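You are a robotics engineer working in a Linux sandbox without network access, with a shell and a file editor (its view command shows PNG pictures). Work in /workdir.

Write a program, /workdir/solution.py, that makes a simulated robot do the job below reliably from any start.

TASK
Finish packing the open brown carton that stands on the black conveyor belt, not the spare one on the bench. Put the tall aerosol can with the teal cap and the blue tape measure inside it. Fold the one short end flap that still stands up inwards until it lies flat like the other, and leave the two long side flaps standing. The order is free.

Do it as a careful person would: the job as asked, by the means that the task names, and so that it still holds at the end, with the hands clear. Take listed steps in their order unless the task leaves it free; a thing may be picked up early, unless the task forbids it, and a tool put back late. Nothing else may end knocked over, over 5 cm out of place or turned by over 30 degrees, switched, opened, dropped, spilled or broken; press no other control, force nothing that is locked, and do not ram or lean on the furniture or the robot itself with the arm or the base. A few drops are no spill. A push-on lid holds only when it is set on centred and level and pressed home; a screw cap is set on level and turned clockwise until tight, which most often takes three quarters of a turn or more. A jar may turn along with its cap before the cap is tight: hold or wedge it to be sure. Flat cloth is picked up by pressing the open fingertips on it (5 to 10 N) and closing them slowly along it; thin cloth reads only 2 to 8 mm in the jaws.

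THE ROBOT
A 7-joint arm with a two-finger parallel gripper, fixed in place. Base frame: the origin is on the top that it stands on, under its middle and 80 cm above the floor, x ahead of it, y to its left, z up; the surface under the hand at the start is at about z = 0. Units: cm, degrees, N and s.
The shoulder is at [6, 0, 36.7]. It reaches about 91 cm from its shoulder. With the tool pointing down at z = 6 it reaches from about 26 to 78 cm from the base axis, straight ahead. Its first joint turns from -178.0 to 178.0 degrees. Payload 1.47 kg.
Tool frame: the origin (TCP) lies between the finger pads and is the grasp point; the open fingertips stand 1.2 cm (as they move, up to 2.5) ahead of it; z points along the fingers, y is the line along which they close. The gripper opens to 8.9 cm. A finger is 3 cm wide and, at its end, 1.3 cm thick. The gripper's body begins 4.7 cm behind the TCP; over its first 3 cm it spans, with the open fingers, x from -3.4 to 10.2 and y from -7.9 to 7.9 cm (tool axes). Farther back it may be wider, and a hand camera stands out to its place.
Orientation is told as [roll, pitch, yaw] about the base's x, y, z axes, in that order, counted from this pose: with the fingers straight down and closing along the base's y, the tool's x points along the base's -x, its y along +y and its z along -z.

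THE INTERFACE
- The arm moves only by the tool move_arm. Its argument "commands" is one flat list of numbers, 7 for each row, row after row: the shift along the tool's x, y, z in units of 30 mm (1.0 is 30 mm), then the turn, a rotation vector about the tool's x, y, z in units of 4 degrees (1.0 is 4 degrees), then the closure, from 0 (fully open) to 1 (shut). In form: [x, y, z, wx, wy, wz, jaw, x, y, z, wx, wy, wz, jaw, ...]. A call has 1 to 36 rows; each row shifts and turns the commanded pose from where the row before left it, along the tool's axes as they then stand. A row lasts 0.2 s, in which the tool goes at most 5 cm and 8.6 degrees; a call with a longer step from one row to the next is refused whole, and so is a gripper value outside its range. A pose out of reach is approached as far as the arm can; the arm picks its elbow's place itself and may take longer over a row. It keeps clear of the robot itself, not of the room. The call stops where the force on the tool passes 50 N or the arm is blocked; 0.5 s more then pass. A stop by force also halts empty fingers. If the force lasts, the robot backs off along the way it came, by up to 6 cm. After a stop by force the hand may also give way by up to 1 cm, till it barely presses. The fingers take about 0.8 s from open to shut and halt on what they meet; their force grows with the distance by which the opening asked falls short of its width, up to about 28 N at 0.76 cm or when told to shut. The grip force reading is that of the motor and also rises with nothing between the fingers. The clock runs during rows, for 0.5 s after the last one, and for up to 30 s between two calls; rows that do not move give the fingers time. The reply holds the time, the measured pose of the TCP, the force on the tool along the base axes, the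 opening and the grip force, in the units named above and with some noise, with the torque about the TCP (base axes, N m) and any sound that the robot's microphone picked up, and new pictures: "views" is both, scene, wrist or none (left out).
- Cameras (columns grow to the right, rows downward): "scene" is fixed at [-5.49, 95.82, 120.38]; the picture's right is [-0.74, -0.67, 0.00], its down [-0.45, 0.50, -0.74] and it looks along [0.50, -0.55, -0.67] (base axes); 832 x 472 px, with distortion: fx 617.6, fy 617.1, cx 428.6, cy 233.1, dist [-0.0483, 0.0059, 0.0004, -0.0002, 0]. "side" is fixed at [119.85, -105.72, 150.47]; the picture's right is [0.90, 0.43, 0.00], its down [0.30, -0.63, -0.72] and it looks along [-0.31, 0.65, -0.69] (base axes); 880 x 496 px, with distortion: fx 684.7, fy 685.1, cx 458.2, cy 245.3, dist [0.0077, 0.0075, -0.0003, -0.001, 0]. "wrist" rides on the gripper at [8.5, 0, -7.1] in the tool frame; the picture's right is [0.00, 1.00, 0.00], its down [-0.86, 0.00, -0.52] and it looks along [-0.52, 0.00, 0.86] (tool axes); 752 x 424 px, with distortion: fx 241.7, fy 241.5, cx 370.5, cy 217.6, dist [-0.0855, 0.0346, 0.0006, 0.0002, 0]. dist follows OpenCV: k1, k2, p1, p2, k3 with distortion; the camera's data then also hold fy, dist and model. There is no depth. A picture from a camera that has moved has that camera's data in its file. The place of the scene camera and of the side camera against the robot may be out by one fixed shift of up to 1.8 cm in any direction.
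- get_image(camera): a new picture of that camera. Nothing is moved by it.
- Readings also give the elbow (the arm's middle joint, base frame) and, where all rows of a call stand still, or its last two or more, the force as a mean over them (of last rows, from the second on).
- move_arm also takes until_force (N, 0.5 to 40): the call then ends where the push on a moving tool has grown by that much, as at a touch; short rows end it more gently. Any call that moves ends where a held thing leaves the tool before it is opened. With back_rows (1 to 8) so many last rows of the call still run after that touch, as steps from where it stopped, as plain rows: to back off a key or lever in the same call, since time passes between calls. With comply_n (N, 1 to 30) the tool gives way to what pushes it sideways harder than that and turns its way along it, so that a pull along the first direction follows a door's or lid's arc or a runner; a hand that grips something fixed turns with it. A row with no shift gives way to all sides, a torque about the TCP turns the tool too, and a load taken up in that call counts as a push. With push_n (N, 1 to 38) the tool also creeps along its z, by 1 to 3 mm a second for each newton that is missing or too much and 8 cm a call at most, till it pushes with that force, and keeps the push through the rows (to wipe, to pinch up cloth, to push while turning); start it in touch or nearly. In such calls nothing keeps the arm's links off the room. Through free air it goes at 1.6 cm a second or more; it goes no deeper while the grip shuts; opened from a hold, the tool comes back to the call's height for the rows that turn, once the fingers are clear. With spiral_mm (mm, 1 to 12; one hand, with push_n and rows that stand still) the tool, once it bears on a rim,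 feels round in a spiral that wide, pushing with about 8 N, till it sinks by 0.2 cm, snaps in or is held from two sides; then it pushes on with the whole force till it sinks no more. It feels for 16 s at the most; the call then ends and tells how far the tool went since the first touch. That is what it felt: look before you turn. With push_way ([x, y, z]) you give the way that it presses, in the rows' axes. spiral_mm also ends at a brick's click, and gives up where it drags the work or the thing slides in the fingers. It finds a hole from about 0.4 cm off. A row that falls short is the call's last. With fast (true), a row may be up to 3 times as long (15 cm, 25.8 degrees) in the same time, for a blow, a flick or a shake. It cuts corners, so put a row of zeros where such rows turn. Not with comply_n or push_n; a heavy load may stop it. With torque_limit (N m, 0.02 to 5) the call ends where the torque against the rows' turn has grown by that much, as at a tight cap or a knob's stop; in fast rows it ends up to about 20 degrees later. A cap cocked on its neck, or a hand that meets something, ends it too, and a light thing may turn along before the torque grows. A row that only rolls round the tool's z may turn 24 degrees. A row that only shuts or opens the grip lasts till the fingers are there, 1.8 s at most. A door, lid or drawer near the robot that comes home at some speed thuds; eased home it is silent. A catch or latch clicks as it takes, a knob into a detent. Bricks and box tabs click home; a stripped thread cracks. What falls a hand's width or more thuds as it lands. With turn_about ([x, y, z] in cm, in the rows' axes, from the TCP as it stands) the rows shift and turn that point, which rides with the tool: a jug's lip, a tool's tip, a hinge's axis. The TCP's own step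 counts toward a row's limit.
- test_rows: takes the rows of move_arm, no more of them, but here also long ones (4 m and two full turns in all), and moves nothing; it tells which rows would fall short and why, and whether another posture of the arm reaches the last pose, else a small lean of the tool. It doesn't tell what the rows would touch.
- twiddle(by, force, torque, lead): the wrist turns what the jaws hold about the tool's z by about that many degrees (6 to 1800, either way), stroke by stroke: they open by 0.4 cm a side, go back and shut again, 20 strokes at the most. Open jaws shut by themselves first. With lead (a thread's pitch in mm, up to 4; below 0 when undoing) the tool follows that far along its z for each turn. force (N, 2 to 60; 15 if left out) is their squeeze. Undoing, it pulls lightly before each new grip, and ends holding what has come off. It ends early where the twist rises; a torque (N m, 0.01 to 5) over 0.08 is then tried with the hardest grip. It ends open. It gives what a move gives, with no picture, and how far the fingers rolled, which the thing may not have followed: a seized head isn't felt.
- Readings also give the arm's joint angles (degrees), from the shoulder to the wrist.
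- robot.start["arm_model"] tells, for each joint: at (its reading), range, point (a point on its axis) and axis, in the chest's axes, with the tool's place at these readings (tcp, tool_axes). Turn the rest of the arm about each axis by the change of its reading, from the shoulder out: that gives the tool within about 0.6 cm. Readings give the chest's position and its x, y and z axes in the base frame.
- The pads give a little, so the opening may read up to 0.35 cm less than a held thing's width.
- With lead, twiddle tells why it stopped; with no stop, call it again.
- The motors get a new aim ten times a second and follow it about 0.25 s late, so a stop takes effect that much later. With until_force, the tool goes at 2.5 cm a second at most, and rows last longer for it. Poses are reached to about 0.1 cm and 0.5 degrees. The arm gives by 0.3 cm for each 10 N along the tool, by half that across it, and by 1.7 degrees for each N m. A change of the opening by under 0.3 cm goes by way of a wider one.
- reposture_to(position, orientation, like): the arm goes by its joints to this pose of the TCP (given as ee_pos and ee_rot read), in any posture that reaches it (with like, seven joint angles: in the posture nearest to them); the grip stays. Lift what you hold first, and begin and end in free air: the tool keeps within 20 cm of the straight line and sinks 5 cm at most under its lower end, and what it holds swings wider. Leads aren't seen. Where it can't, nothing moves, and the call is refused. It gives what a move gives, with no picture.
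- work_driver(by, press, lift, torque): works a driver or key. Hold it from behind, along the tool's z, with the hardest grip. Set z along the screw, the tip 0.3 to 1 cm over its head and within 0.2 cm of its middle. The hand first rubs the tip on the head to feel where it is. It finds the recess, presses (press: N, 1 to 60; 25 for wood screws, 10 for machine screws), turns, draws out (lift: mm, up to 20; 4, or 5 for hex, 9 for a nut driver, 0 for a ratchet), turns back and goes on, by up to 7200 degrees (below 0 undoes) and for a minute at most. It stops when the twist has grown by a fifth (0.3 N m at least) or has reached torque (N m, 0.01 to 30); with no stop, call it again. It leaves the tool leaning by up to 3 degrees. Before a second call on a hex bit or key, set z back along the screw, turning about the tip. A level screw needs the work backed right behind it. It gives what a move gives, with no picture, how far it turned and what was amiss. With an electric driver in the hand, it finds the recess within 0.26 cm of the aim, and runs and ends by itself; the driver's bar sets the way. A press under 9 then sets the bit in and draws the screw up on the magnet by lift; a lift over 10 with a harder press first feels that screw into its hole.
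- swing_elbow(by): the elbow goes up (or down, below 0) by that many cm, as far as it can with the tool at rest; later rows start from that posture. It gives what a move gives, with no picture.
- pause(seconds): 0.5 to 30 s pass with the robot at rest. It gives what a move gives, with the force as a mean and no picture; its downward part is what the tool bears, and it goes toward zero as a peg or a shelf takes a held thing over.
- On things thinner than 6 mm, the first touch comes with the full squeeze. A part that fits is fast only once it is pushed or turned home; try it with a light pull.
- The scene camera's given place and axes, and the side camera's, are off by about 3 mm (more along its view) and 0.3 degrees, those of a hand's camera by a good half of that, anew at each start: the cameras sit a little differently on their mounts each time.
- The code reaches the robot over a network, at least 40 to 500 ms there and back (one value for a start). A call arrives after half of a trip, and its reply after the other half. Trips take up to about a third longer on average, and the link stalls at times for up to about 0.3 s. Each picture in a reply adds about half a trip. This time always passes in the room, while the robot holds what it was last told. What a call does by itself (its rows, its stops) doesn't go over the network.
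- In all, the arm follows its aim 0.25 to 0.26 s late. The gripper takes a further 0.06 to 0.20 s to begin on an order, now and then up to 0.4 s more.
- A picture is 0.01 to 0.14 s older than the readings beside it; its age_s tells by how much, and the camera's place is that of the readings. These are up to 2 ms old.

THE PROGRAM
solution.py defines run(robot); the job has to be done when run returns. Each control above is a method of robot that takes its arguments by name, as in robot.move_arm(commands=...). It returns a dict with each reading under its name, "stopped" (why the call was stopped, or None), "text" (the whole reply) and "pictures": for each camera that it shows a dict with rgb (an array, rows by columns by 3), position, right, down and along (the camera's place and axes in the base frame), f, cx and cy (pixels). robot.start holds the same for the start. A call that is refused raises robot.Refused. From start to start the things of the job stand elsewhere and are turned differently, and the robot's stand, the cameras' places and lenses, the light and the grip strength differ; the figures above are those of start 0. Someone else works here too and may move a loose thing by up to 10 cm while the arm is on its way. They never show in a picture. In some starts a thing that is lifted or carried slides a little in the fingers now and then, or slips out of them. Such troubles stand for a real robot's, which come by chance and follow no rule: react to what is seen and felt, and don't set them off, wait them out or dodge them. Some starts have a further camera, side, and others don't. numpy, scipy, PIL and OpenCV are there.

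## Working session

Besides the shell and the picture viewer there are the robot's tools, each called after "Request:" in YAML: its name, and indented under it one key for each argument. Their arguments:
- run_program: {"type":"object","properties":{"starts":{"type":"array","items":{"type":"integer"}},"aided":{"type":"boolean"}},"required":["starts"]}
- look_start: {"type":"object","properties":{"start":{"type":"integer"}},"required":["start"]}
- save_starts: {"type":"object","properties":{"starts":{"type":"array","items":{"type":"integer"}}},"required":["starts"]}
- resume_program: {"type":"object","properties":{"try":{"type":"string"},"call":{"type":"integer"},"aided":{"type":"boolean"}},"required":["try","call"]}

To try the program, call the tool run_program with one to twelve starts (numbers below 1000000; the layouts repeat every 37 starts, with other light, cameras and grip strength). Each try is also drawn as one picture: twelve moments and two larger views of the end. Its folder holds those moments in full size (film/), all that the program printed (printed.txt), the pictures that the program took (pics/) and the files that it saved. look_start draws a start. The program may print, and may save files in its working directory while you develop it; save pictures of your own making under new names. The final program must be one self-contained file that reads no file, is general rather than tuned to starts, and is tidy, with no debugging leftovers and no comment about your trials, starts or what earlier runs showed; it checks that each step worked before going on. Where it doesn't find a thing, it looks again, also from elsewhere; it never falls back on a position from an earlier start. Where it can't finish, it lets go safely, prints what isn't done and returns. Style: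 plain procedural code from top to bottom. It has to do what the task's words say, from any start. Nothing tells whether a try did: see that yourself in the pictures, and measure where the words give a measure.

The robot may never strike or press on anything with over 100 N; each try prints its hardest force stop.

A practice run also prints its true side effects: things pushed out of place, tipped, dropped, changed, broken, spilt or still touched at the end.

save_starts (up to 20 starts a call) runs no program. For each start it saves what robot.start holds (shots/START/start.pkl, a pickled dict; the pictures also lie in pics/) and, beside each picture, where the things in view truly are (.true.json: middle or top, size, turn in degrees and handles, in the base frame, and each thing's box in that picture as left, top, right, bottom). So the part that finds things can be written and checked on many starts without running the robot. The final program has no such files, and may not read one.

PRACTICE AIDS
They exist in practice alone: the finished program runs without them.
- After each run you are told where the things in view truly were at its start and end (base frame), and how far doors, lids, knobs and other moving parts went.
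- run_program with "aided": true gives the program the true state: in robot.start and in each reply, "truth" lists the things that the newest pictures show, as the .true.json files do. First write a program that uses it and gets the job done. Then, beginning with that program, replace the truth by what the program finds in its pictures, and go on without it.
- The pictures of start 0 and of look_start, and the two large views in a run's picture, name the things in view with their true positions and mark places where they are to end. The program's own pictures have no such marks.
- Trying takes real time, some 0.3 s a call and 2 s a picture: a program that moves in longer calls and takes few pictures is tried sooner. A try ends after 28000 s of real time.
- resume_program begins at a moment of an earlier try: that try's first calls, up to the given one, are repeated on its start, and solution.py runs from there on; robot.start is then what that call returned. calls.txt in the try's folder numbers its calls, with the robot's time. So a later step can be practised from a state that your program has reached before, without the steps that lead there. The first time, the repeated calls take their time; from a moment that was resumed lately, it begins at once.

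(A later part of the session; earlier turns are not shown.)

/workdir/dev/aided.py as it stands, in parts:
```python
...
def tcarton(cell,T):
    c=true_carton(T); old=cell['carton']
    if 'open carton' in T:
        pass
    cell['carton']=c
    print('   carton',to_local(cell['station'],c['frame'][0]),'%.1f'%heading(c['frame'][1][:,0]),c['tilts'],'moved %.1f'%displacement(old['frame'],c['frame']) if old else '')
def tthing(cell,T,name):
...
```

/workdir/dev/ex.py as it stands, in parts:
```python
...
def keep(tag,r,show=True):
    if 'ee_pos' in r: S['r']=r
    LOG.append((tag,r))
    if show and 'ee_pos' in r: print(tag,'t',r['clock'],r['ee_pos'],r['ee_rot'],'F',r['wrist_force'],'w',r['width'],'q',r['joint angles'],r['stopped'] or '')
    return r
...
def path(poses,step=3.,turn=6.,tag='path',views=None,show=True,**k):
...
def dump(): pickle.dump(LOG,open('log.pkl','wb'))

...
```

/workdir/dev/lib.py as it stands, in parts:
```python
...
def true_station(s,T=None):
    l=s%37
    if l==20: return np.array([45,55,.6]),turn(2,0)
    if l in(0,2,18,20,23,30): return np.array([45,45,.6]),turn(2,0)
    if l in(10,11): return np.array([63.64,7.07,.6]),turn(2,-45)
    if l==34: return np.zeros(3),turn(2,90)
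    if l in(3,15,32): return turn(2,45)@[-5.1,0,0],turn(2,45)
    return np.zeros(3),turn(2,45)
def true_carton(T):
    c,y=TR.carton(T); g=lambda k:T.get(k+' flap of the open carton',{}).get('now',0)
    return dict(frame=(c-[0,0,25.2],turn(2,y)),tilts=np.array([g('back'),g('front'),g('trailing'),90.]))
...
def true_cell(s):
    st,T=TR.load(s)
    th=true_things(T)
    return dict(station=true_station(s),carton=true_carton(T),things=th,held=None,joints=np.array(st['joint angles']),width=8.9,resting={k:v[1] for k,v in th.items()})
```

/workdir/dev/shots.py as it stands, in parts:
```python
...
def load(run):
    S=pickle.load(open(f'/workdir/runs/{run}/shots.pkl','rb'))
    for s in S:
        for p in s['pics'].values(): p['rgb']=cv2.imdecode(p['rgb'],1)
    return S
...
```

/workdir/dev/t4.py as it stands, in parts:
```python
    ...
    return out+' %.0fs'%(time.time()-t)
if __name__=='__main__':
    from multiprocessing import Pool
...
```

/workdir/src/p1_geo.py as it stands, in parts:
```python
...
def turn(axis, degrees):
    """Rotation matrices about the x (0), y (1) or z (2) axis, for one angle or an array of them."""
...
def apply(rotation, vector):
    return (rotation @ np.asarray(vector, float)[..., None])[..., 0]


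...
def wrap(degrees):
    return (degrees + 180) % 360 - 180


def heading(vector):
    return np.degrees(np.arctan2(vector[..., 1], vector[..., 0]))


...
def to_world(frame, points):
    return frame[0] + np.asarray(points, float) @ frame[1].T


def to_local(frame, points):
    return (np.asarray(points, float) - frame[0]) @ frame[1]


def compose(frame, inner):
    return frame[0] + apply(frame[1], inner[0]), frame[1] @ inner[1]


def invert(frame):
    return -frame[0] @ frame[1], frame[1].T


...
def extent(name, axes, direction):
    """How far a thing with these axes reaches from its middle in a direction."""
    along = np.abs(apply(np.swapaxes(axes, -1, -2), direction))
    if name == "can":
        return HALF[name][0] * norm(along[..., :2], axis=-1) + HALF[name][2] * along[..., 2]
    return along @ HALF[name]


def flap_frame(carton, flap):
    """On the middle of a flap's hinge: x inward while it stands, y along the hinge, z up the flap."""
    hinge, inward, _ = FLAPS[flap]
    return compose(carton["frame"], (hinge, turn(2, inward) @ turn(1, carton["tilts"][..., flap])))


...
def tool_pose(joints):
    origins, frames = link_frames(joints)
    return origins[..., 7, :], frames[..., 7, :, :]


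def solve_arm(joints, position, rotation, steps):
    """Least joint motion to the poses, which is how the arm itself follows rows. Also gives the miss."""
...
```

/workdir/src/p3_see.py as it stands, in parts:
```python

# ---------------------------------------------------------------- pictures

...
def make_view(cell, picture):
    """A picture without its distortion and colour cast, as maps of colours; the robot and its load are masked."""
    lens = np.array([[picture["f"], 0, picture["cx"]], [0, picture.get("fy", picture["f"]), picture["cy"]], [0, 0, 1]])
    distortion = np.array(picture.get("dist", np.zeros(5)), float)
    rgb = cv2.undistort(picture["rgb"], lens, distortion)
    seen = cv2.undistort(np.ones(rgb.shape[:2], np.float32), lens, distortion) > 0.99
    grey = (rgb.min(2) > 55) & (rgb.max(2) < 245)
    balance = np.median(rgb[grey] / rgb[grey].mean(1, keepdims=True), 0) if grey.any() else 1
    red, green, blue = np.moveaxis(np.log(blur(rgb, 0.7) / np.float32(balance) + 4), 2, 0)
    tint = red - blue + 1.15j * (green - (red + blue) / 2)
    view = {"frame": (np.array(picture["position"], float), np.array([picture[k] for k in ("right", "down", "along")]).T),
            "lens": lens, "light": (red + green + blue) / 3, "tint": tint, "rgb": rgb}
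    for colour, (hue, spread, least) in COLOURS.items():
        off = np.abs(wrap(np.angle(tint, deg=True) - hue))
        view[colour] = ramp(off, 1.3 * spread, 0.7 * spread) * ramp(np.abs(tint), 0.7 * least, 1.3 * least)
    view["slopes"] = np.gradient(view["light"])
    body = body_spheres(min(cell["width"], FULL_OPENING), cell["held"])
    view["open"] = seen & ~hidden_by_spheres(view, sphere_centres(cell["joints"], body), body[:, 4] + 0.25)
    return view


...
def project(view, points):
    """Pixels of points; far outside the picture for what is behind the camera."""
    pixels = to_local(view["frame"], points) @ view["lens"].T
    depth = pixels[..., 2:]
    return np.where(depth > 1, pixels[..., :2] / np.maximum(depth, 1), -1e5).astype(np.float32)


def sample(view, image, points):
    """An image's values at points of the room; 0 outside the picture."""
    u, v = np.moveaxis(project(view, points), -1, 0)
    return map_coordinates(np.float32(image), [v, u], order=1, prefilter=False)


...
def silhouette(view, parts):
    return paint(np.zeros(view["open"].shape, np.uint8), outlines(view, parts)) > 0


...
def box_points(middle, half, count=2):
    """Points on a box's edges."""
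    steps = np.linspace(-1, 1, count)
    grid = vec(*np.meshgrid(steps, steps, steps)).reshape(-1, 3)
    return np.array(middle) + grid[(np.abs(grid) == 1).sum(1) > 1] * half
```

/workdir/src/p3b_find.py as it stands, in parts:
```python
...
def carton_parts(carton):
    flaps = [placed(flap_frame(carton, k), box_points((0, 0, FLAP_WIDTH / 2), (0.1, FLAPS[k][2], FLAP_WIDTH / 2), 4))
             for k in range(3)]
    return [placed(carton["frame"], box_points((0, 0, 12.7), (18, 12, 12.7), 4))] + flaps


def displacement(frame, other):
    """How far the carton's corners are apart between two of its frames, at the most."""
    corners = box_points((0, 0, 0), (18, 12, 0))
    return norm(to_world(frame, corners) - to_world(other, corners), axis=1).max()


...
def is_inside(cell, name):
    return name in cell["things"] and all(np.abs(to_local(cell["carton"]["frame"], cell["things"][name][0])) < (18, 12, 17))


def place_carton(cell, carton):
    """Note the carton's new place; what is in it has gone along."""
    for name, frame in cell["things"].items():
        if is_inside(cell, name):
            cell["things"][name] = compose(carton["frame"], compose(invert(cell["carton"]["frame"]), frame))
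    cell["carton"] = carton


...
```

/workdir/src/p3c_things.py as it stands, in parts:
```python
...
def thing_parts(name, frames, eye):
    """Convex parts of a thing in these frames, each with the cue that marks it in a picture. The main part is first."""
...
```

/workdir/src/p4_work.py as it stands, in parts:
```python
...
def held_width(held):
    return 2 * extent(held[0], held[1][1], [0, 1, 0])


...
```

```bash
cd /workdir; cat > dev/trace.py <<'E'
# prints what the main steps do, and compares what is seen with the truth where there is one
import os,inspect,builtins
SHOTS=[]; TT={}; CLOCK=[0]
START=int(os.getcwd().split('start')[-1].split('_')[0])
def print(*a,**k):
    with open('log.txt','a') as f: builtins.print(*a,file=f)
    if a and str(a[0]).startswith(('The ','Not ','Done')): builtins.print(*a)
def _tthing(T,name):
    t=T['contact cleaner can' if name=='can' else name]
    if name=='can':
        if t['tilt']<30: return (np.array(t['centre'])+[0,0,.7],np.eye(3))
        l=np.array(T['lid'].get('centre') or T['lid']['top'])-t['centre']; return (np.array(t['centre'])+.7*l/norm(l),turn(2,heading(l))@turn(1,90))
    return (np.array(t['centre'],float),turn(2,t['yaw'])@(turn(0,90) if t['tilt']>45 and t['foot_top_z'][1]-t['foot_top_z'][0]<4.5 else np.eye(3)))
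def _cmp(name,cell,a):
    try:
        if name=='find_station':
            st=true_station(START); f=cell['station']; return 'err %s %.1f'%(to_local(st,f[0]),wrap(heading(f[1][:,0])-heading(st[1][:,0])))
        if name in('find_carton','carton_stays'):
            c=cell['carton']; o='at %s %.0f %s'%(to_local(cell['station'],c['frame'][0])[:2],wrap(heading(c['frame'][1][:,0])-heading(cell['station'][1][:,0])),c['tilts'][:3])
            if not TT: return o
            t=true_carton(TT); return o+' err %.1f %s'%(displacement(c['frame'],t['frame']),(c['tilts']-t['tilts'])[:3])
        if name in('find_at','find_inside','thing_stays'):
            f=cell['things'][a[1]]; o='at %s up %s'%(f[0],f[1][2])
            if not TT: return o
            t=_tthing(TT,a[1]); return o+' err %s %.0f%s'%(f[0]-t[0],(heading(f[1][:,1])-heading(t[1][:,1])+90)%180-90,'' if abs(f[1][2,2]-t[1][2,2])<.5 else ' WRONG REST')
    except Exception as e: return ''
    return ''
DEPTH=[0]
def _wrap(name):
    f=globals()[name]
    def g(*a,**k):
        t=time.time(); DEPTH[0]+=1
        try: r=f(*a,**k)
        finally: DEPTH[0]-=1
        s=r if not isinstance(r,dict) else ('cost %.1f'%r['cost'],r['choices'])
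        if name in('fit_thing','fit_carton'): s='%.3f'%r[0]
        if name=='spot_thing': s=[p[:2].round() .tolist() for p in r]
        if name not in('move','travel','aim_camera','route') or r is None or (r is False and name!='move'):
            print(' '*DEPTH[0]+'[%d]'%CLOCK[0],name,[x for x in a[1:] if isinstance(x,(str,int))],'->',s,_cmp(name,a[0],a),'%.0fs'%(time.time()-t))
        return r
    globals()[name]=g
for _n in '''route move travel aim_camera plan_grasp plan_packing plan_parking pick set_down put_in park pack plan_sliding slide_carton plan_fold fold can_work_here
find_station find_carton carton_stays fit_carton find_at find_inside thing_stays fit_thing spot_thing'''.split(): _wrap(_n)
LAST=[0]
_note=note
def note(cell,reply,aim=None):
    r=_note(cell,reply,aim); tx=reply['text']; LAST[0]=cell['joints']; CLOCK[0]=reply['clock']
    if reply['stopped'] or (aim is not None and not r) or 'heard' in tx or norm(reply['wrist_force'])>7:
        print('   ! t',reply['clock'],(reply['stopped'] or '')[:45],'at',reply['ee_pos'],'aim',aim and aim[0],'F',reply['wrist_force'],'w',reply['width'],[l for l in tx.split('\n') if 'heard' in l])
    return r
_make_view=make_view
def make_view(cell,p):
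    tags=[f.function for f in inspect.stack()[1:14] if f.function.startswith(('find_','thing_st','carton_st'))]
    SHOTS.append(dict(tag=tags[0],pic=dict(p,rgb=cv2.imencode('.png',p['rgb'])[1]),T=dict(TT),t=CLOCK[0],
        **{k:cell[k] for k in('joints','width','held','station')},carton=pickle.loads(pickle.dumps(cell['carton'])),things=dict(cell['things'])))
    return _make_view(cell,p)
_run=run
def run(robot):
    class R:
        def __getattr__(s,n):
            f=getattr(robot,n)
            if n not in('reposture_to','get_image'): return f
            def g(**k):
                try: r=f(**k)
                except robot.Refused as e: print('   ! refused',e,'from',LAST[0],'to',np.array(k.get('like'))); raise
                if isinstance(r.get('truth'),list): TT.update({t['name']:t for t in r['truth']})
                return r
            return g
    if isinstance(robot.start.get('truth'),list): TT.update({t['name']:t for t in robot.start['truth']})
    try: _run(R())
    finally: pickle.dump(SHOTS,open('views.pkl','wb'))
E
cat > solution.py <<'E'
exec(open('/workdir/dev/lib.py').read())
exec(compile(open('/workdir/dev/trace.py').read(),'trace.py','exec'))
E
python -m pyflakes --version 2>/dev/null; cat src/p*.py > /tmp/all.py; python -c "
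import ast,builtins
src=open('/tmp/all.py').read(); t=ast.parse(src)
names={n.id for n in ast.walk(t) if isinstance(n,ast.Name) and isinstance(n.ctx,ast.Load)}
defs={n.id for n in ast.walk(t) if isinstance(n,ast.Name) and isinstance(n.ctx,ast.Store)}|{n.name for n in ast.walk(t) if isinstance(n,ast.FunctionDef)}|{n.arg for n in ast.walk(t) if isinstance(n,ast.arg)}|{a.asname or a.name for n in ast.walk(t) if isinstance(n,(ast.Import,ast.ImportFrom)) for a in n.names}
print('undefined',names-defs-set(dir(builtins)),'unused',defs-names)"
```

```text
undefined set() unused {'_'}
```

Request:
run_program:
  starts: [3,0,34]
  aided: true

```text
start 3: the program crashed; ended at 23 s after 18 calls; force stops 0; side effects: none; picture: runs/011_start3/film.png
truly, at the start (base frame, cm): contact cleaner can middle [65.4, -20.9, 7.5], turned 158.0 degrees; open carton top [38.4, 30.2, 0.8], turned 22.0 degrees; tape measure middle [46.9, -41.2, 2.7], turned -60.0 degrees; trailing flap of the open carton middle [22.2, 23.6, 30.9], turned to 3.0 degrees (shut 90.0, open 0.0); front flap of the open carton middle [42.9, 19.0, 31.4], turned to -2.0 degrees (shut 90.0, open 0.0); arm tip roller middle [46.7, 46.7, 49.5], turned to -0.0 degrees (shut 0.0, open 360.0); back flap of the open carton middle [33.9, 41.4, 31.4], turned to -3.0 degrees (shut 90.0, open 0.0); leading flap of the open carton middle [49.6, 34.7, 25.2], turned to 89.9 degrees (shut 90.0, open 0.0)
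truly, at the end (base frame, cm): contact cleaner can middle [65.4, -20.9, 7.5], turned 158.0 degrees; open carton top [38.4, 30.2, 0.8], turned 22.0 degrees; tape measure middle [46.9, -41.2, 2.7], turned -60.0 degrees; trailing flap of the open carton middle [22.2, 23.6, 30.9], turned to 3.0 degrees (shut 90.0, open 0.0); front flap of the open carton middle [42.9, 19.0, 31.4], turned to -2.0 degrees (shut 90.0, open 0.0); arm tip roller middle [46.7, 46.7, 49.5], turned to -0.0 degrees (shut 0.0, open 360.0); back flap of the open carton middle [33.9, 41.4, 31.4], turned to -3.0 degrees (shut 90.0, open 0.0); leading flap of the open carton middle [49.6, 34.7, 25.2], turned to 89.9 degrees (shut 90.0, open 0.0)
truly, parts that move: trailing flap of the open carton turns from 90 (shut) to 0 (open) degrees: 3 at the start, 3 to 3 on the way, 3 at the end; front flap of the open carton turns from 90 (shut) to 0 (open) degrees: -2 at the start, -2 to -2 on the way, -2 at the end; arm tip roller turns from 0 (shut) to 360 (open) degrees: -0 at the start, -0 to -0 on the way, -0 at the end; back flap of the open carton turns from 90 (shut) to 0 (open) degrees: -3 at the start, -3 to -3 on the way, -3 at the end; leading flap of the open carton turns from 90 (shut) to 0 (open) degrees: 89.9 at the start, 89.9 to 89.9 on the way, 89.9 at the end; main switch turns from 0 (shut) to 90 (open) degrees: 90 at the start, 90 to 90 on the way, 90 at the end; start button slides from 0 (shut) to 5 (open) mm: -0 at the start, -0 to -0 on the way, -0 at the end; stop button slides from 0 (shut) to 5 (open) mm: -0 at the start, -0 to -0 on the way, -0 at the end
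Traceback (most recent call last):
  File "trace.py", line 70, in run
    try: _run(R())
         ~~~~^^^^^
  File "/workdir/src/p5_run.py", line 35, in run
    if not (find_station(cell) and find_carton(cell)):
            ~~~~~~~~~~~~^^^^^^
  File "trace.py", line 33, in g
    try: r=f(*a,**k)
           ~^^^^^^^^
  File "/workdir/src/p3b_find.py", line 54, in find_station
    if any(panel_match(view, station, 2) > 4.5 for view in close):
       ~~~^^^^^^^^^^^^^^^^^^^^^^^^^^^^^^^^^^^^^^^^^^^^^^^^^^^^^^^
  File "/workdir/src/p3b_find.py", line 54, in <genexpr>
    if any(panel_match(view, station, 2) > 4.5 for view in close):
           ~~~~~~~~~~~^^^^^^^^^^^^^^^^^^
  File "/workdir/src/p3b_find.py", line 10, in panel_match
    return sum(sample(view, maps[colour], spots[..., k, :]) for k, (colour, _) in enumerate(CONTROLS))
  File "/workdir/src/p3b_find.py", line 10, in <genexpr>
    return sum(sample(view, maps[colour], spots[..., k, :]) for k, (colour, _) in enumerate(CONTROLS))
               ~~~~~~^^^^^^^^^^^^^^^^^^^^^^^^^^^^^^^^^^^^^^
  File "/workdir/src/p3_see.py", line 70, in sample
    return map_coordinates(np.float32(image), [v, u], order=1, prefilter=False)
RuntimeError: input and output rank must be > 0

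start 0: the program crashed; ended at 21 s after 16 calls; force stops 0; side effects: none; picture: runs/011_start0/film.png
truly, at the start (base frame, cm): contact cleaner can middle [85.4, -20.8, 8.1], turned -102.0 degrees; tape measure middle [73.2, -10.1, 3.3], turned 178.0 degrees; trailing flap of the open carton middle [72.6, 28.8, 31.5], turned to 3.0 degrees (shut 90.0, open 0.0)
truly, at the end (base frame, cm): contact cleaner can middle [85.4, -20.8, 8.1], turned -102.0 degrees; open carton top [81.6, 43.8, 1.4], turned 59.0 degrees; tape measure middle [73.2, -10.1, 3.3], turned 178.0 degrees; trailing flap of the open carton middle [72.6, 28.8, 31.5], turned to 3.0 degrees (shut 90.0, open 0.0); front flap of the open carton middle [91.9, 37.6, 32.0], turned to -2.0 degrees (shut 90.0, open 0.0); back flap of the open carton middle [71.2, 50.0, 32.0], turned to -3.0 degrees (shut 90.0, open 0.0); leading flap of the open carton middle [87.8, 54.2, 25.8], turned to 89.9 degrees (shut 90.0, open 0.0)
truly, parts that move: trailing flap of the open carton turns from 90 (shut) to 0 (open) degrees: 3 at the start, 3 to 3 on the way, 3 at the end; front flap of the open carton turns from 90 (shut) to 0 (open) degrees: -2 at the start, -2 to -2 on the way, -2 at the end; back flap of the open carton turns from 90 (shut) to 0 (open) degrees: -3 at the start, -3 to -3 on the way, -3 at the end; start button slides from 0 (shut) to 5 (open) mm: -0 at the start, -0 to -0 on the way, -0 at the end; stop button slides from 0 (shut) to 5 (open) mm: -0 at the start, -0 to -0 on the way, -0 at the end; main switch turns from 0 (shut) to 90 (open) degrees: 90 at the start, 90 to 90 on the way, 90 at the end; reset button slides from 0 (shut) to 5 (open) mm: -0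 at the start, -0 to -0 on the way, -0 at the end; air valve turns from 0 (shut) to 90 (open) degrees: 90 at the start, 90 to 90 on the way, 90 at the end
Traceback (most recent call last):
  File "trace.py", line 70, in run
    try: _run(R())
         ~~~~^^^^^
  File "/workdir/src/p5_run.py", line 35, in run
    if not (find_station(cell) and find_carton(cell)):
            ~~~~~~~~~~~~^^^^^^
  File "trace.py", line 33, in g
    try: r=f(*a,**k)
           ~^^^^^^^^
  File "/workdir/src/p3b_find.py", line 54, in find_station
    if any(panel_match(view, station, 2) > 4.5 for view in close):
       ~~~^^^^^^^^^^^^^^^^^^^^^^^^^^^^^^^^^^^^^^^^^^^^^^^^^^^^^^^
  File "/workdir/src/p3b_find.py", line 54, in <genexpr>
    if any(panel_match(view, station, 2) > 4.5 for view in close):
           ~~~~~~~~~~~^^^^^^^^^^^^^^^^^^
  File "/workdir/src/p3b_find.py", line 10, in panel_match
    return sum(sample(view, maps[colour], spots[..., k, :]) for k, (colour, _) in enumerate(CONTROLS))
  File "/workdir/src/p3b_find.py", line 10, in <genexpr>
    return sum(sample(view, maps[colour], spots[..., k, :]) for k, (colour, _) in enumerate(CONTROLS))
               ~~~~~~^^^^^^^^^^^^^^^^^^^^^^^^^^^^^^^^^^^^^^
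  File "/workdir/src/p3_see.py", line 70, in sample
    return map_coordinates(np.float32(image), [v, u], order=1, prefilter=False)
RuntimeError: input and output rank must be > 0

start 34: the program crashed; ended at 15 s after 14 calls; force stops 0; side effects: none; picture: runs/011_start34/film.png
truly, at the start (base frame, cm): contact cleaner can middle [57.8, 20.8, 7.5], turned -71.0 degrees; open carton top [0.5, 51.9, 0.8], turned 179.0 degrees; tape measure middle [64.3, 11.2, 2.7], turned 10.0 degrees; trailing flap of the open carton middle [18.0, 51.5, 30.9], turned to 3.0 degrees (shut 90.0, open 0.0); back flap of the open carton middle [0.2, 39.8, 31.4], turned to -3.0 degrees (shut 90.0, open 0.0); arm tip roller middle [0.0, 71.1, 49.5], turned to -0.0 degrees (shut 0.0, open 360.0); front flap of the open carton middle [0.8, 63.9, 31.4], turned to -2.0 degrees (shut 90.0, open 0.0); leading flap of the open carton middle [-11.6, 52.2, 25.2], turned to 89.9 degrees (shut 90.0, open 0.0)
truly, at the end (base frame, cm): contact cleaner can middle [57.8, 20.8, 7.5], turned -71.0 degrees; tape measure middle [64.3, 11.2, 2.7], turned 10.0 degrees; trailing flap of the open carton middle [18.0, 51.5, 30.9], turned to 3.0 degrees (shut 90.0, open 0.0); back flap of the open carton middle [0.2, 39.8, 31.4], turned to -3.0 degrees (shut 90.0, open 0.0)
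truly, parts that move: trailing flap of the open carton turns from 90 (shut) to 0 (open) degrees: 3 at the start, 3 to 3 on the way, 3 at the end; back flap of the open carton turns from 90 (shut) to 0 (open) degrees: -3 at the start, -3 to -3 on the way, -3 at the end; arm tip roller turns from 0 (shut) to 360 (open) degrees: -0 at the start, -0 to -0 on the way, -0 at the end; front flap of the open carton turns from 90 (shut) to 0 (open) degrees: -2 at the start, -2 to -2 on the way, -2 at the end; leading flap of the open carton turns from 90 (shut) to 0 (open) degrees: 89.9 at the start, 89.9 to 89.9 on the way, 89.9 at the end; main switch turns from 0 (shut) to 90 (open) degrees: 90 at the start, 90 to 90 on the way, 90 at the end; air valve turns from 0 (shut) to 90 (open) degrees: 90 at the start, 90 to 90 on the way, 90 at the end; start button slides from 0 (shut) to 5 (open) mm: -0 at the start, -0 to -0 on the way, -0 at the end
Traceback (most recent call last):
  File "trace.py", line 70, in run
    try: _run(R())
         ~~~~^^^^^
  File "/workdir/src/p5_run.py", line 35, in run
    if not (find_station(cell) and find_carton(cell)):
            ~~~~~~~~~~~~^^^^^^
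  File "trace.py", line 33, in g
    try: r=f(*a,**k)
           ~^^^^^^^^
  File "/workdir/src/p3b_find.py", line 54, in find_station
    if any(panel_match(view, station, 2) > 4.5 for view in close):
       ~~~^^^^^^^^^^^^^^^^^^^^^^^^^^^^^^^^^^^^^^^^^^^^^^^^^^^^^^^
  File "/workdir/src/p3b_find.py", line 54, in <genexpr>
    if any(panel_match(view, station, 2) > 4.5 for view in close):
           ~~~~~~~~~~~^^^^^^^^^^^^^^^^^^
  File "/workdir/src/p3b_find.py", line 10, in panel_match
    return sum(sample(view, maps[colour], spots[..., k, :]) for k, (colour, _) in enumerate(CONTROLS))
  File "/workdir/src/p3b_find.py", line 10, in <genexpr>
    return sum(sample(view, maps[colour], spots[..., k, :]) for k, (colour, _) in enumerate(CONTROLS))
               ~~~~~~^^^^^^^^^^^^^^^^^^^^^^^^^^^^^^^^^^^^^^
  File "/workdir/src/p3_see.py", line 70, in sample
    return map_coordinates(np.float32(image), [v, u], order=1, prefilter=False)
RuntimeError: input and output rank must be > 0
```

```bash
cd /workdir; python - <<'E'
s=open('/workdir/src/p3_see.py').read()
s=s.replace('''    u, v = np.moveaxis(project(view, points), -1, 0)
    return map_coordinates(np.float32(image), [v, u], order=1, prefilter=False)''','''    pixels = project(view, points)
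    return map_coordinates(np.float32(image), pixels.reshape(-1, 2).T[::-1], order=1).reshape(pixels.shape[:-1])''')
open('/workdir/src/p3_see.py','w').write(s)
E
cat > dev/fake.py <<'E'
"""Crude kinematic stand-in for the robot, for catching logic errors. usage: fake.py START [fault ...]"""
import sys,os; sys.path.insert(0,'/workdir/dev')
import lib; from lib import *
import copy
class Fake:
    class Refused(Exception): pass
    def __init__(s,n,faults):
        st,T=TR.load(n); s.w=true_cell(n); s.q=s.w['joints']; s.width=8.9; s.held=None; s.t=0; s.cams=st['pictures']; s.faults=list(faults); s.calls=0; s.pics=0
        s.start=s.reply(); s.start['pictures']={c:None for c in s.cams}
    def reply(s,stopped=None):
        p,R=tool_pose(s.q); s.t+=1; s.calls+=1
        return {'ee_pos':p.round(2).tolist(),'ee_rot':Rotation.from_matrix(R@DOWNWARD).as_euler('xyz',degrees=True).tolist(),'joint angles':s.q.tolist(),'width':s.width,'stopped':stopped,'text':'','clock':s.t,'wrist_force':[0,0,0]}
    def fault(s,f):
        if f in s.faults: s.faults.remove(f); print('FAULT',f); return True
    def settle(s,n,lie=False):
        p,R=s.w['things'][n]; z=s.w['station'][0][2]+(0.8 if is_inside(s.w,n) else -0.6)
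        R=turn(2,40)@RESTS[n][1] if lie else turn(2,heading(R[:,1])-90)@RESTS[n][int(abs(R[2,2])<.7)] if not(n!='can' and abs(R[2,2])<.7) else turn(2,heading(R[:,0]))@RESTS[n][1]
        s.w['things'][n]=(np.r_[p[:2],z+extent(n,R,UP)],R)
    def carry(s):
        P=tool_pose(s.q); w=s.w
        if s.held and s.held[0]=='carton': f=compose(P,s.held[1]); place_carton(w,dict(w['carton'],frame=(np.r_[f[0][:2],w['station'][0][2]],turn(2,heading(f[1][:,0])))))
        elif s.held:
            n=s.held[0]; w['things'][n]=compose(P,s.held[1])
            if w['things'][n][0][2]>20 and s.fault('drop '+n[:3]): s.held=None; s.width=0; s.settle(n,True); return 'the held thing left'
        else:
            for n,f in w['things'].items():
                if norm(P[0]-f[0])<14 and s.fault('move '+n[:3]): w['things'][n]=(f[0]+apply(w['station'][1],[8,0,0]),f[1])
            if s.width<.1:
                tip=to_local(compose(w['carton']['frame'],(FLAPS[2][0],np.eye(3))),P[0]+2.4*P[1][:,2]); a=np.degrees(np.arctan2(tip[0],tip[2]-2))
                if np.hypot(tip[0],tip[2])<11.5 and abs(tip[1])<12 and a>w['carton']['tilts'][2]: w['carton']['tilts'][2]=min(a,90)
        if s.held and s.held[0]!='carton' and norm((P[0]-w['carton']['frame'][0])[:2])<15 and s.fault('move car'): place_carton(w,dict(w['carton'],frame=(w['carton']['frame'][0]+[-5,4,0],w['carton']['frame'][1])))
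    def move_arm(s,commands,until_force=None):
        assert 7<=len(commands)<=252; pose=tool_pose(s.q)
        for r in np.reshape(commands,(-1,7)):
            assert norm(r[:3])*3<=5 and norm(r[3:6])*4<=8.6 and 0<=r[6]<=1
            pose=compose(pose,(r[:3]*3,Rotation.from_rotvec(r[3:6]*4,degrees=True).as_matrix())); s.q=solve_arm(s.q[None],pose[0][None],pose[1][None],4)[0][0]
            want=8.9*(1-r[6])
            if s.held and want>s.width+.3:
                n=s.held[0]; s.held=None
                if n!='carton': s.settle(n)
            if not s.held:
                if want<s.width-1:
                    for n,f in s.w['things'].items():
                        if norm(f[0]-pose[0])<(7 if n=='can' else 2.5): s.held=(n,compose(invert(pose),f)); want=held_width(s.held)-.1
                    for k in range(3):
                        l=to_local(flap_frame(s.w['carton'],k),pose[0])
                        if abs(l[0])<2 and abs(l[1])<FLAPS[k][2] and 7<l[2]<11.5: s.held=('carton',compose(invert(pose),s.w['carton']['frame'])); want=.37
                s.width=want
            why=s.carry()
            if why: return s.reply(why)
            if until_force and s.held and s.held[0]!='carton' and r[2]>0:
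                f=s.w['things'][s.held[0]]
                if f[0][2]-extent(s.held[0],f[1],UP)<s.w['station'][0][2]+(0.7 if is_inside(s.w,s.held[0]) else -.7): return s.reply('force')
        return s.reply()
    def reposture_to(s,position,orientation,like): s.q=np.array(like); return s.reply(s.carry())
    def pause(s,seconds): return s.reply()
    def get_image(s,camera):
        c=dict(s.cams[camera],dist=np.zeros(5)); s.pics+=1
        if camera=='wrist':
            p,R=tool_pose(s.q); c.update(position=p+R@CAMERA_IN_HAND,right=R@[0,1,0],down=R@[-.855,0,-.519],along=R@[-.519,0,.855])
        im=np.full(c['rgb'].shape,140,np.uint8); w=s.w; st=w['station']; eye=np.array(c['position'])
        v={'frame':(eye,np.array([c[k] for k in('right','down','along')]).T),'lens':np.array([[c['f'],0,c['cx']],[0,c['fy'],c['cy']],[0,0,1]]),'open':im[...,0]}
        def put(P,col): im[silhouette(v,[P])]=col
        put(to_world(st,box_points((39,0,0),(50,23,0),15)),(45,48,50)); put(to_world(st,box_points((64,-34,2.5),(21,9.5,3),5)),(190,190,190))
        C=dict(red=(190,45,40),blue=(40,70,160),green=(50,160,80),yellow=(200,160,20),teal=(30,120,120))
        for k,p in CONTROLS: put(to_world(st,box_points(p,(1.2,1.2,.3))),C[k])
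        def thing(n):
            P=thing_parts(n,w['things'][n],eye)
            for k in('odd','dark','teal','blue'):
                if k in P: put(P[k],C.get(k,(50,50,50)))
        for n in w['things']:
            if not is_inside(w,n): thing(n)
        put(to_world(st,box_points((-43,7,18),(18,12,18),5)),(120,85,55))
        for P in carton_parts(w['carton']): put(P,(110,78,50))
        op=silhouette(v,[to_world(w['carton']['frame'],box_points((0,0,25.2),(17.8,11.8,0),5))]); im[op]=(50,30,16); keep=im.copy()
        for n in w['things']:
            if is_inside(w,n): thing(n)
        im[~op]=keep[~op]
        for k in(3,2): put(to_world(flap_frame(w['carton'],k),box_points((0,0,5.75),(.05,11.6,5.75),4)),(130,92,60))
        for k in range(4): put(to_world(flap_frame(w['carton'],k),box_points((0,0,11.5),(.15,FLAPS[k][2],.05),9)),(190,150,110))
        c['rgb']=cv2.GaussianBlur(im,(0,0),.7); r=s.reply(); r['pictures']={camera:c}; return r
if __name__=='__main__':
    n=int(sys.argv[1]); d=f'/tmp/fake_start{n}'; os.makedirs(d,exist_ok=True); os.chdir(d); open('log.txt','w')
    exec(compile(open('/workdir/dev/trace.py').read(),'trace.py','exec'),lib.__dict__)
    f=Fake(n,sys.argv[2:]); home=f.w['carton']['frame']; t=time.time(); lib.run(f)
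    print(n,sys.argv[2:],'inside',[is_inside(f.w,k) for k in HALF],f.w['carton']['tilts'],'moved %.1f'%displacement(home,f.w['carton']['frame']),'calls',f.calls,'pics',f.pics,'%.0fs'%(time.time()-t))
E
export OMP_NUM_THREADS=1 OPENBLAS_NUM_THREADS=1; (python dev/fake.py 0 'drop can' 2>&1 | tail -8) & python dev/fake.py 3 'move tap' 'drop tap' 'move car' 2>&1 | tail -8; wait; cut -c1-170 /tmp/fake_start3/log.txt | grep -v fit_carton
```

```text
FAULT move tap
FAULT drop tap
The tape measure slipped out of the fingers.
FAULT move car
Done: both things are packed and the flap lies flat.
3 ['move tap', 'drop tap', 'move car'] inside [True, True] [-3. -2. 90. 90.] moved 6.4 calls 246 pics 56 88s
FAULT drop can
The can slipped out of the fingers.
Not done: the can was not seen in the carton.
0 ['drop can'] inside [True, False] [ 0.  0. 90. 90.] moved 0.0 calls 348 pics 77 218s
[16] find_station [] -> True err [0.  0.1 0. ] -0.0 2s
[36] find_carton [] -> True at [53.5 -5.9] -23 [-2.4 -1.4  4.1] 8s
 [36] plan_packing [] -> ('cost -4.3', array([  4.5,  -4. ,   0. ,  85.7, -19.4,  84.8,   4.4]))  3s
 [36] plan_packing [] -> ('cost -2.5', array([   0.9,    5. ,    0. , -155.9,   -5. ,  -87.8,   28.8]))  3s
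 [36] plan_fold [] -> ('cost -2.0', array([ -0. ,   9.7, -34.1,   0.1,  47.7,   0. ]))  3s
[36] can_work_here [] -> True  8s
 [50] spot_thing ['tape measure'] -> [[47.0, -42.0]]  0s
  [62] fit_thing ['tape measure', 10, 180] -> 0.936  1s
  [62] fit_thing ['tape measure', 1, 180] -> 0.962  0s
 [62] find_at ['tape measure'] -> True at [ 46.9 -41.2   2.7] up [0. 0. 1.] 7s
  [65] plan_grasp ['tape measure'] -> ('cost 0.1', array([120.9,   0. ,   0.2]))  1s
   [67] fit_thing ['tape measure', 4, 20] -> 0.972  0s
  [67] thing_stays ['tape measure'] -> True at [ 46.9 -41.2   2.7] up [0. 0. 1.] 0s
   [70] fit_thing ['tape measure', 4, 20] -> 0.180  0s
  [70] thing_stays ['tape measure'] -> False at [ 46.9 -41.2   2.7] up [0. 0. 1.] 1s
 [73] pick ['tape measure'] -> False  3s
  [84] fit_thing ['tape measure', 10, 180] -> 0.954  2s
  [97] fit_thing ['tape measure', 10, 180] -> 0.951  2s
  [97] fit_thing ['tape measure', 1, 180] -> 0.959  0s
 [97] find_at ['tape measure'] -> True at [ 52.6 -35.6   2.6] up [0. 0. 1.] 9s
  [100] plan_grasp ['tape measure'] -> ('cost -0.3', array([ 0.3, -0. ,  0. ]))  1s
   [102] fit_thing ['tape measure', 4, 20] -> 0.972  0s
  [102] thing_stays ['tape measure'] -> True at [ 52.5 -35.5   2.6] up [0. 0. 1.] 0s
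   [105] fit_thing ['tape measure', 4, 20] -> 0.981  0s
  [105] thing_stays ['tape measure'] -> True at [ 52.5 -35.5   2.6] up [0. 0. 1.] 1s
The tape measure slipped out of the fingers.
   ! t 110 the held thing left at [52.54, -35.51, 19.43] aim [ 52.5 -35.5  22.1] F [0, 0, 0] w 0 []
 [111] pick ['tape measure'] -> False  3s
  [121] fit_thing ['tape measure', 10, 180] -> 0.964  1s
  [121] fit_thing ['tape measure', 1, 180] -> 0.967  0s
 [121] find_at ['tape measure'] -> True at [ 52.6 -35.5   1. ] up [0. 1. 0.] 4s
  [124] plan_grasp ['tape measure'] -> ('cost 1.9', array([33.1, -0. ,  0. ]))  1s
   [126] fit_thing ['tape measure', 4, 20] -> 0.975  0s
  [126] thing_stays ['tape measure'] -> True at [ 52.6 -35.5   1. ] up [0. 1. 0.] 0s
   [129] fit_thing ['tape measure', 4, 20] -> 0.985  0s
  [129] thing_stays ['tape measure'] -> True at [ 52.6 -35.6   1. ] up [0. 1. 0.] 1s
 [134] pick ['tape measure'] -> True  2s
  [134] plan_packing [] -> ('cost -4.0', array([  4.9,  -3.4,   0. , 120. , -13. ,  66.7,  37.8]))  3s
   [153] find_carton [] -> True at [52.4 -0.3] -23 [-6.5  1.   4.9] 5s
  [153] carton_stays [] -> False at [52.4 -0.3] -23 [-6.5  1.   4.9] 6s
  [153] plan_packing [] -> ('cost -3.8', array([   2.4,    3.6,    0. , -101.9,   -7.1,  -45.1,   36.8]))  2s
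  [158] carton_stays [] -> True at [52.4 -0.3] -23 [-6.5  1.   4.9] 1s
   ! t 162 force at [29.39, 35.47, 3.45] aim [29.4 35.5  2.3] F [0, 0, 0] w 6.60417367293064 []
  [164] set_down [] -> True  0s
 [164] put_in [] -> True  11s
  [169] fit_thing ['tape measure', 17, 180] -> 0.940  1s
 [169] find_inside ['tape measure'] -> True at [29.3 35.4  2.4] up [0. 1. 0.] 1s
[169] pack ['tape measure'] -> None  45s
 [183] spot_thing ['can'] -> [[66.0, -21.0]]  0s
  [196] fit_thing ['can', 10, 180] -> 0.990  3s
  [196] fit_thing ['can', 1, 180] -> 0.992  1s
 [196] find_at ['can'] -> True at [ 65.4 -20.9   8.2] up [0. 0. 1.] 6s
  [199] plan_grasp ['can'] -> ('cost 1.8', array([ 0.4, -0. ,  0. ]))  1s
   [202] fit_thing ['can', 4, 20] -> 0.993  0s
  [202] thing_stays ['can'] -> True at [ 65.4 -20.9   8.2] up [0. 0. 1.] 1s
   [205] fit_thing ['can', 4, 20] -> 0.996  1s
  [205] thing_stays ['can'] -> True at [ 65.4 -20.9   8.2] up [0. 0. 1.] 1s
 [210] pick ['can'] -> True  3s
  [210] plan_packing [] -> ('cost -0.2', array([-3. , -2.3,  2.5,  8.7, -5. , 12.1, 23.6]))  3s
  [213] carton_stays [] -> True at [52.4 -0.3] -23 [-6.5  1.   4.9] 1s
  [219] set_down [] -> True  0s
 [219] put_in [] -> True  4s
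  [224] fit_thing ['can', 17, 180] -> 0.984  1s
 [224] find_inside ['can'] -> True at [26.4 28.   9.6] up [0. 0. 1.] 2s
[224] pack ['can'] -> None  16s
 [224] plan_fold [] -> ('cost -2.0', array([ -0.1,   9.7, -45.8,   0. ,  -3.3,   0.1]))  3s
 [229] carton_stays [] -> True at [52.4 -0.3] -23 [-6.5  1.   4.9] 1s
 [244] find_carton [] -> True at [52.7  0.5] -23 [-2.2 -1.3 87.3] 4s
[244] fold [] -> None  9s
Done: both things are packed and the flap lies flat.
```

```bash
cd /workdir; grep -A40 "slipped" /tmp/fake_start0/log.txt | cut -c1-150 | grep -v fit_carton | head -24
```

```text
The can slipped out of the fingers.
   ! t 151 the held thing left at [85.03, -20.7, 27.05] aim [ 83.7 -20.4  35.1] F [0, 0, 0] w 0 []
 [152] pick ['can'] -> False  2s
  [163] fit_thing ['can', 10, 180] -> 0.982  3s
  [163] fit_thing ['can', 1, 180] -> 0.985  0s
 [163] find_at ['can'] -> True at [ 85.  -20.8   3.2] up [-1.  0.  0.] 5s
  [166] plan_grasp ['can'] -> None  3s
 [166] pick ['can'] -> False  3s
  [177] fit_thing ['can', 10, 180] -> 0.987  3s
  [177] fit_thing ['can', 1, 180] -> 0.988  0s
 [177] find_at ['can'] -> True at [ 85.  -20.7   3.3] up [-1.  0.  0.] 6s
  [180] plan_grasp ['can'] -> None  4s
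 [180] pick ['can'] -> False  4s
  [191] fit_thing ['can', 10, 180] -> 0.986  3s
  [191] fit_thing ['can', 1, 180] -> 0.988  0s
 [191] find_at ['can'] -> True at [ 85.  -20.7   3.2] up [-1.  0.  0.] 6s
  [194] plan_grasp ['can'] -> None  4s
 [194] pick ['can'] -> False  4s
  [205] fit_thing ['can', 10, 180] -> 0.974  3s
  [205] fit_thing ['can', 1, 180] -> 0.982  0s
 [205] find_at ['can'] -> True at [ 85.  -20.8   3.2] up [-1.  0.  0.] 5s
  [208] plan_grasp ['can'] -> None  3s
 [208] pick ['can'] -> False  3s
  [219] fit_thing ['can', 10, 180] -> 0.984  3s
```

Request:
run_program:
  starts: [3,0,30,33]
  aided: true

```text
start 3: the program ran to its end; ended at 676 s after 383 calls; force stops 0; side effects: none; picture: runs/012_start3/film.png
truly, at the start (base frame, cm): contact cleaner can middle [65.4, -20.9, 7.5], turned 158.0 degrees; open carton top [38.4, 30.2, 0.8], turned 22.0 degrees; tape measure middle [46.9, -41.2, 2.7], turned -60.0 degrees; trailing flap of the open carton middle [22.2, 23.6, 30.9], turned to 3.0 degrees (shut 90.0, open 0.0); front flap of the open carton middle [42.9, 19.0, 31.4], turned to -2.0 degrees (shut 90.0, open 0.0); arm tip roller middle [46.7, 46.7, 49.5], turned to -0.0 degrees (shut 0.0, open 360.0); back flap of the open carton middle [33.9, 41.4, 31.4], turned to -3.0 degrees (shut 90.0, open 0.0); leading flap of the open carton middle [49.6, 34.7, 25.2], turned to 89.9 degrees (shut 90.0, open 0.0)
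truly, at the end (base frame, cm): contact cleaner can middle [34.6, 31.3, 8.9], turned 73.0 degrees; open carton top [38.4, 30.2, 0.8], turned 22.0 degrees; tape measure middle [46.9, -41.2, 2.7], turned -60.0 degrees; trailing flap of the open carton middle [27.2, 25.7, 25.1], turned to 90.1 degrees (shut 90.0, open 0.0); arm tip roller middle [46.7, 46.7, 49.5], turned to -0.0 degrees (shut 0.0, open 360.0); front flap of the open carton middle [42.9, 19.0, 31.4], turned to -2.0 degrees (shut 90.0, open 0.0); back flap of the open carton middle [33.9, 41.4, 31.4], turned to -3.0 degrees (shut 90.0, open 0.0); leading flap of the open carton middle [49.6, 34.7, 25.2], turned to 89.5 degrees (shut 90.0, open 0.0); lid middle [34.6, 31.3, 16.1], turned 73.0 degrees
truly, parts that move: trailing flap of the open carton turns from 90 (shut) to 0 (open) degrees: 3 at the start, 3 to 94.2 on the way, 90.1 at the end; front flap of the open carton turns from 90 (shut) to 0 (open) degrees: -2 at the start, -2 to -2 on the way, -2 at the end; arm tip roller turns from 0 (shut) to 360 (open) degrees: -0 at the start, -0 to -0 on the way, -0 at the end; back flap of the open carton turns from 90 (shut) to 0 (open) degrees: -3 at the start, -3 to -3 on the way, -3 at the end; leading flap of the open carton turns from 90 (shut) to 0 (open) degrees: 89.9 at the start, 89.5 to 89.9 on the way, 89.5 at the end; main switch turns from 0 (shut) to 90 (open) degrees: 90 at the start, 90 to 90 on the way, 90 at the end; start button slides from 0 (shut) to 5 (open) mm: -0 at the start, -0 to -0 on the way, -0 at the end; stop button slides from 0 (shut) to 5 (open) mm: -0 at the start, -0 to -0 on the way, -0 at the end
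Not done: the tape measure was not seen in the carton.

start 0: the program ran to its end; ended at 863 s after 451 calls; force stops 0; side effects: none; picture: runs/012_start0/film.png
truly, at the start (base frame, cm): contact cleaner can middle [85.4, -20.8, 8.1], turned -102.0 degrees; tape measure middle [73.2, -10.1, 3.3], turned 178.0 degrees; trailing flap of the open carton middle [72.6, 28.8, 31.5], turned to 3.0 degrees (shut 90.0, open 0.0)
truly, at the end (base frame, cm): contact cleaner can middle [77.3, 40.6, 9.5], turned 176.0 degrees; open carton top [81.4, 44.2, 1.4], turned 60.0 degrees; tape measure middle [73.2, -10.1, 3.3], turned 178.0 degrees; trailing flap of the open carton middle [75.2, 33.8, 25.8], turned to 89.4 degrees (shut 90.0, open 0.0); back flap of the open carton middle [71.4, 50.1, 32.0], turned to 2.4 degrees (shut 90.0, open 0.0); front flap of the open carton middle [91.7, 38.1, 32.0], turned to -2.0 degrees (shut 90.0, open 0.0); lid middle [77.3, 40.6, 16.7], turned 176.0 degrees; leading flap of the open carton middle [87.5, 54.6, 25.8], turned to 89.3 degrees (shut 90.0, open 0.0)
truly, parts that move: trailing flap of the open carton turns from 90 (shut) to 0 (open) degrees: 3 at the start, 3 to 92.3 on the way, 89.4 at the end; front flap of the open carton turns from 90 (shut) to 0 (open) degrees: -2 at the start, -2 to -2 on the way, -2 at the end; back flap of the open carton turns from 90 (shut) to 0 (open) degrees: -3 at the start, -3.2 to 2.4 on the way, 2.4 at the end; start button slides from 0 (shut) to 5 (open) mm: -0 at the start, -0 to -0 on the way, -0 at the end; stop button slides from 0 (shut) to 5 (open) mm: -0 at the start, -0 to -0 on the way, -0 at the end; main switch turns from 0 (shut)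 to 90 (open) degrees: 90 at the start, 90 to 90 on the way, 90 at the end; reset button slides from 0 (shut) to 5 (open) mm: -0 at the start, -0 to -0 on the way, -0 at the end; air valve turns from 0 (shut) to 90 (open) degrees: 90 at the start, 90 to 90 on the way, 90 at the end
The can slipped out of the fingers.
Not done: the tape measure was not seen in the carton.

start 30: the program ran to its end; ended at 830 s after 474 calls; force stops 0; side effects: none; picture: runs/012_start30/film.png
truly, at the start (base frame, cm): contact cleaner can middle [85.5, -16.3, 8.1], turned -158.0 degrees; open carton top [86.9, 38.3, 1.4], turned -16.0 degrees; tape measure middle [54.4, -13.7, 3.3], turned -164.0 degrees; trailing flap of the open carton middle [70.1, 43.1, 31.5], turned to 3.0 degrees (shut 90.0, open 0.0); leading flap of the spare carton middle [19.2, 52.0, 30.9], turned to 6.0 degrees (shut 90.0, open 0.0); front flap of the spare carton middle [2.0, 39.6, 31.3], turned to -6.0 degrees (shut 90.0, open 0.0)
truly, at the end (base frame, cm): contact cleaner can middle [83.0, 42.8, 9.5], turned -145.0 degrees; open carton top [86.9, 39.2, 1.4], turned -15.0 degrees; tape measure middle [54.4, -13.7, 3.3], turned -164.0 degrees; trailing flap of the open carton middle [75.3, 42.3, 25.8], turned to 89.5 degrees (shut 90.0, open 0.0); front flap of the open carton middle [83.8, 27.5, 32.0], turned to -3.1 degrees (shut 90.0, open 0.0); back flap of the open carton middle [90.1, 50.9, 32.0], turned to -3.1 degrees (shut 90.0, open 0.0); leading flap of the open carton middle [98.6, 36.1, 25.8], turned to 89.2 degrees (shut 90.0, open 0.0); lid middle [83.0, 42.8, 16.7], turned -145.0 degrees
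truly, parts that move: trailing flap of the open carton turns from 90 (shut) to 0 (open) degrees: 3 at the start, 3 to 92.6 on the way, 89.5 at the end; leading flap of the spare carton turns from 90 (shut) to 0 (open) degrees: 6 at the start, 6 to 6 on the way, 6 at the end; front flap of the spare carton turns from 90 (shut) to 0 (open) degrees: -6 at the start, -6 to -6 on the way, -6 at the end; front flap of the open carton turns from 90 (shut) to 0 (open) degrees: -2 at the start, -3.2 to 0 on the way, -3.1 at the end; leading flap of the open carton turns from 90 (shut) to 0 (open) degrees: 89.9 at the start, 89.2 to 89.9 on the way, 89.2 at the end; start button slides from 0 (shut) to 5 (open) mm: -0 at the start, -0 to -0 on the way, -0 at the end; stop button slides from 0 (shut) to 5 (open) mm: -0 at the start, -0 to -0 on the way, -0 at the end; main switch turns from 0 (shut) to 90 (open) degrees: 90 at the start, 90 to 90 on the way, 90 at the end
Not done: the tape measure was not seen in the carton.

start 33: the program ran to its end; ended at 514 s after 231 calls; force stops 0; side effects: ink pad was pushed out of place; picture: runs/012_start33/film.png
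truly, at the start (base frame, cm): contact cleaner can middle [66.8, -19.9, 7.5], turned 88.0 degrees; tape measure middle [41.5, -50.9, 2.7], turned 68.0 degrees; trailing flap of the open carton middle [56.7, 51.5, 30.9], turned to 3.0 degrees (shut 90.0, open 0.0); front flap of the open carton middle [35.8, 47.6, 31.4], turned to -2.0 degrees (shut 90.0, open 0.0); arm tip roller middle [50.3, 50.3, 49.5], turned to -0.0 degrees (shut 0.0, open 360.0); leading flap of the open carton middle [35.8, 30.5, 25.2], turned to 89.9 degrees (shut 90.0, open 0.0); back flap of the open carton middle [52.9, 30.6, 31.4], turned to -3.0 degrees (shut 90.0, open 0.0)
truly, at the end (base frame, cm): contact cleaner can middle [50.6, 44.2, 9.3], turned 8.0 degrees; open carton top [43.3, 37.6, 0.8], turned -137.0 degrees; tape measure middle [41.5, -50.9, 2.7], turned 68.0 degrees; trailing flap of the open carton middle [52.1, 45.9, 25.2], turned to 89.7 degrees (shut 90.0, open 0.0); arm tip roller middle [50.3, 50.3, 49.5], turned to -0.0 degrees (shut 0.0, open 360.0); folding arm middle [62.7, 62.7, 58.6], turned to -0.0 degrees (shut 0.0, open 70.0); back flap of the open carton middle [51.5, 28.9, 31.4], turned to -1.3 degrees (shut 90.0, open 0.0); front flap of the open carton middle [35.1, 46.4, 31.4], turned to -2.0 degrees (shut 90.0, open 0.0); leading flap of the open carton middle [34.5, 29.4, 26.0], turned to 81.7 degrees (shut 90.0, open 0.0); lid middle [51.6, 44.4, 16.4], turned 8.0 degrees
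truly, parts that move: trailing flap of the open carton turns from 90 (shut) to 0 (open) degrees: 3 at the start, 2.5 to 95.4 on the way, 89.7 at the end; front flap of the open carton turns from 90 (shut) to 0 (open) degrees: -2 at the start, -2 to -2 on the way, -2 at the end; arm tip roller turns from 0 (shut) to 360 (open) degrees: -0 at the start, -0 to -0 on the way, -0 at the end; leading flap of the open carton turns from 90 (shut) to 0 (open) degrees: 89.9 at the start, 81.3 to 89.9 on the way, 81.7 at the end; back flap of the open carton turns from 90 (shut) to 0 (open) degrees: -3 at the start, -3 to -1 on the way, -1.3 at the end; folding arm turns from 0 (shut) to 70 (open) degrees: -0 at the start, -0 to -0 on the way, -0 at the end; air valve turns from 0 (shut) to 90 (open) degrees: 90 at the start, 90 to 90 on the way, 90 at the end; main switch turns from 0 (shut) to 90 (open) degrees: 90 at the start, 90 to 90 on the way, 90 at the end
Done: both things are packed and the flap lies flat.
```

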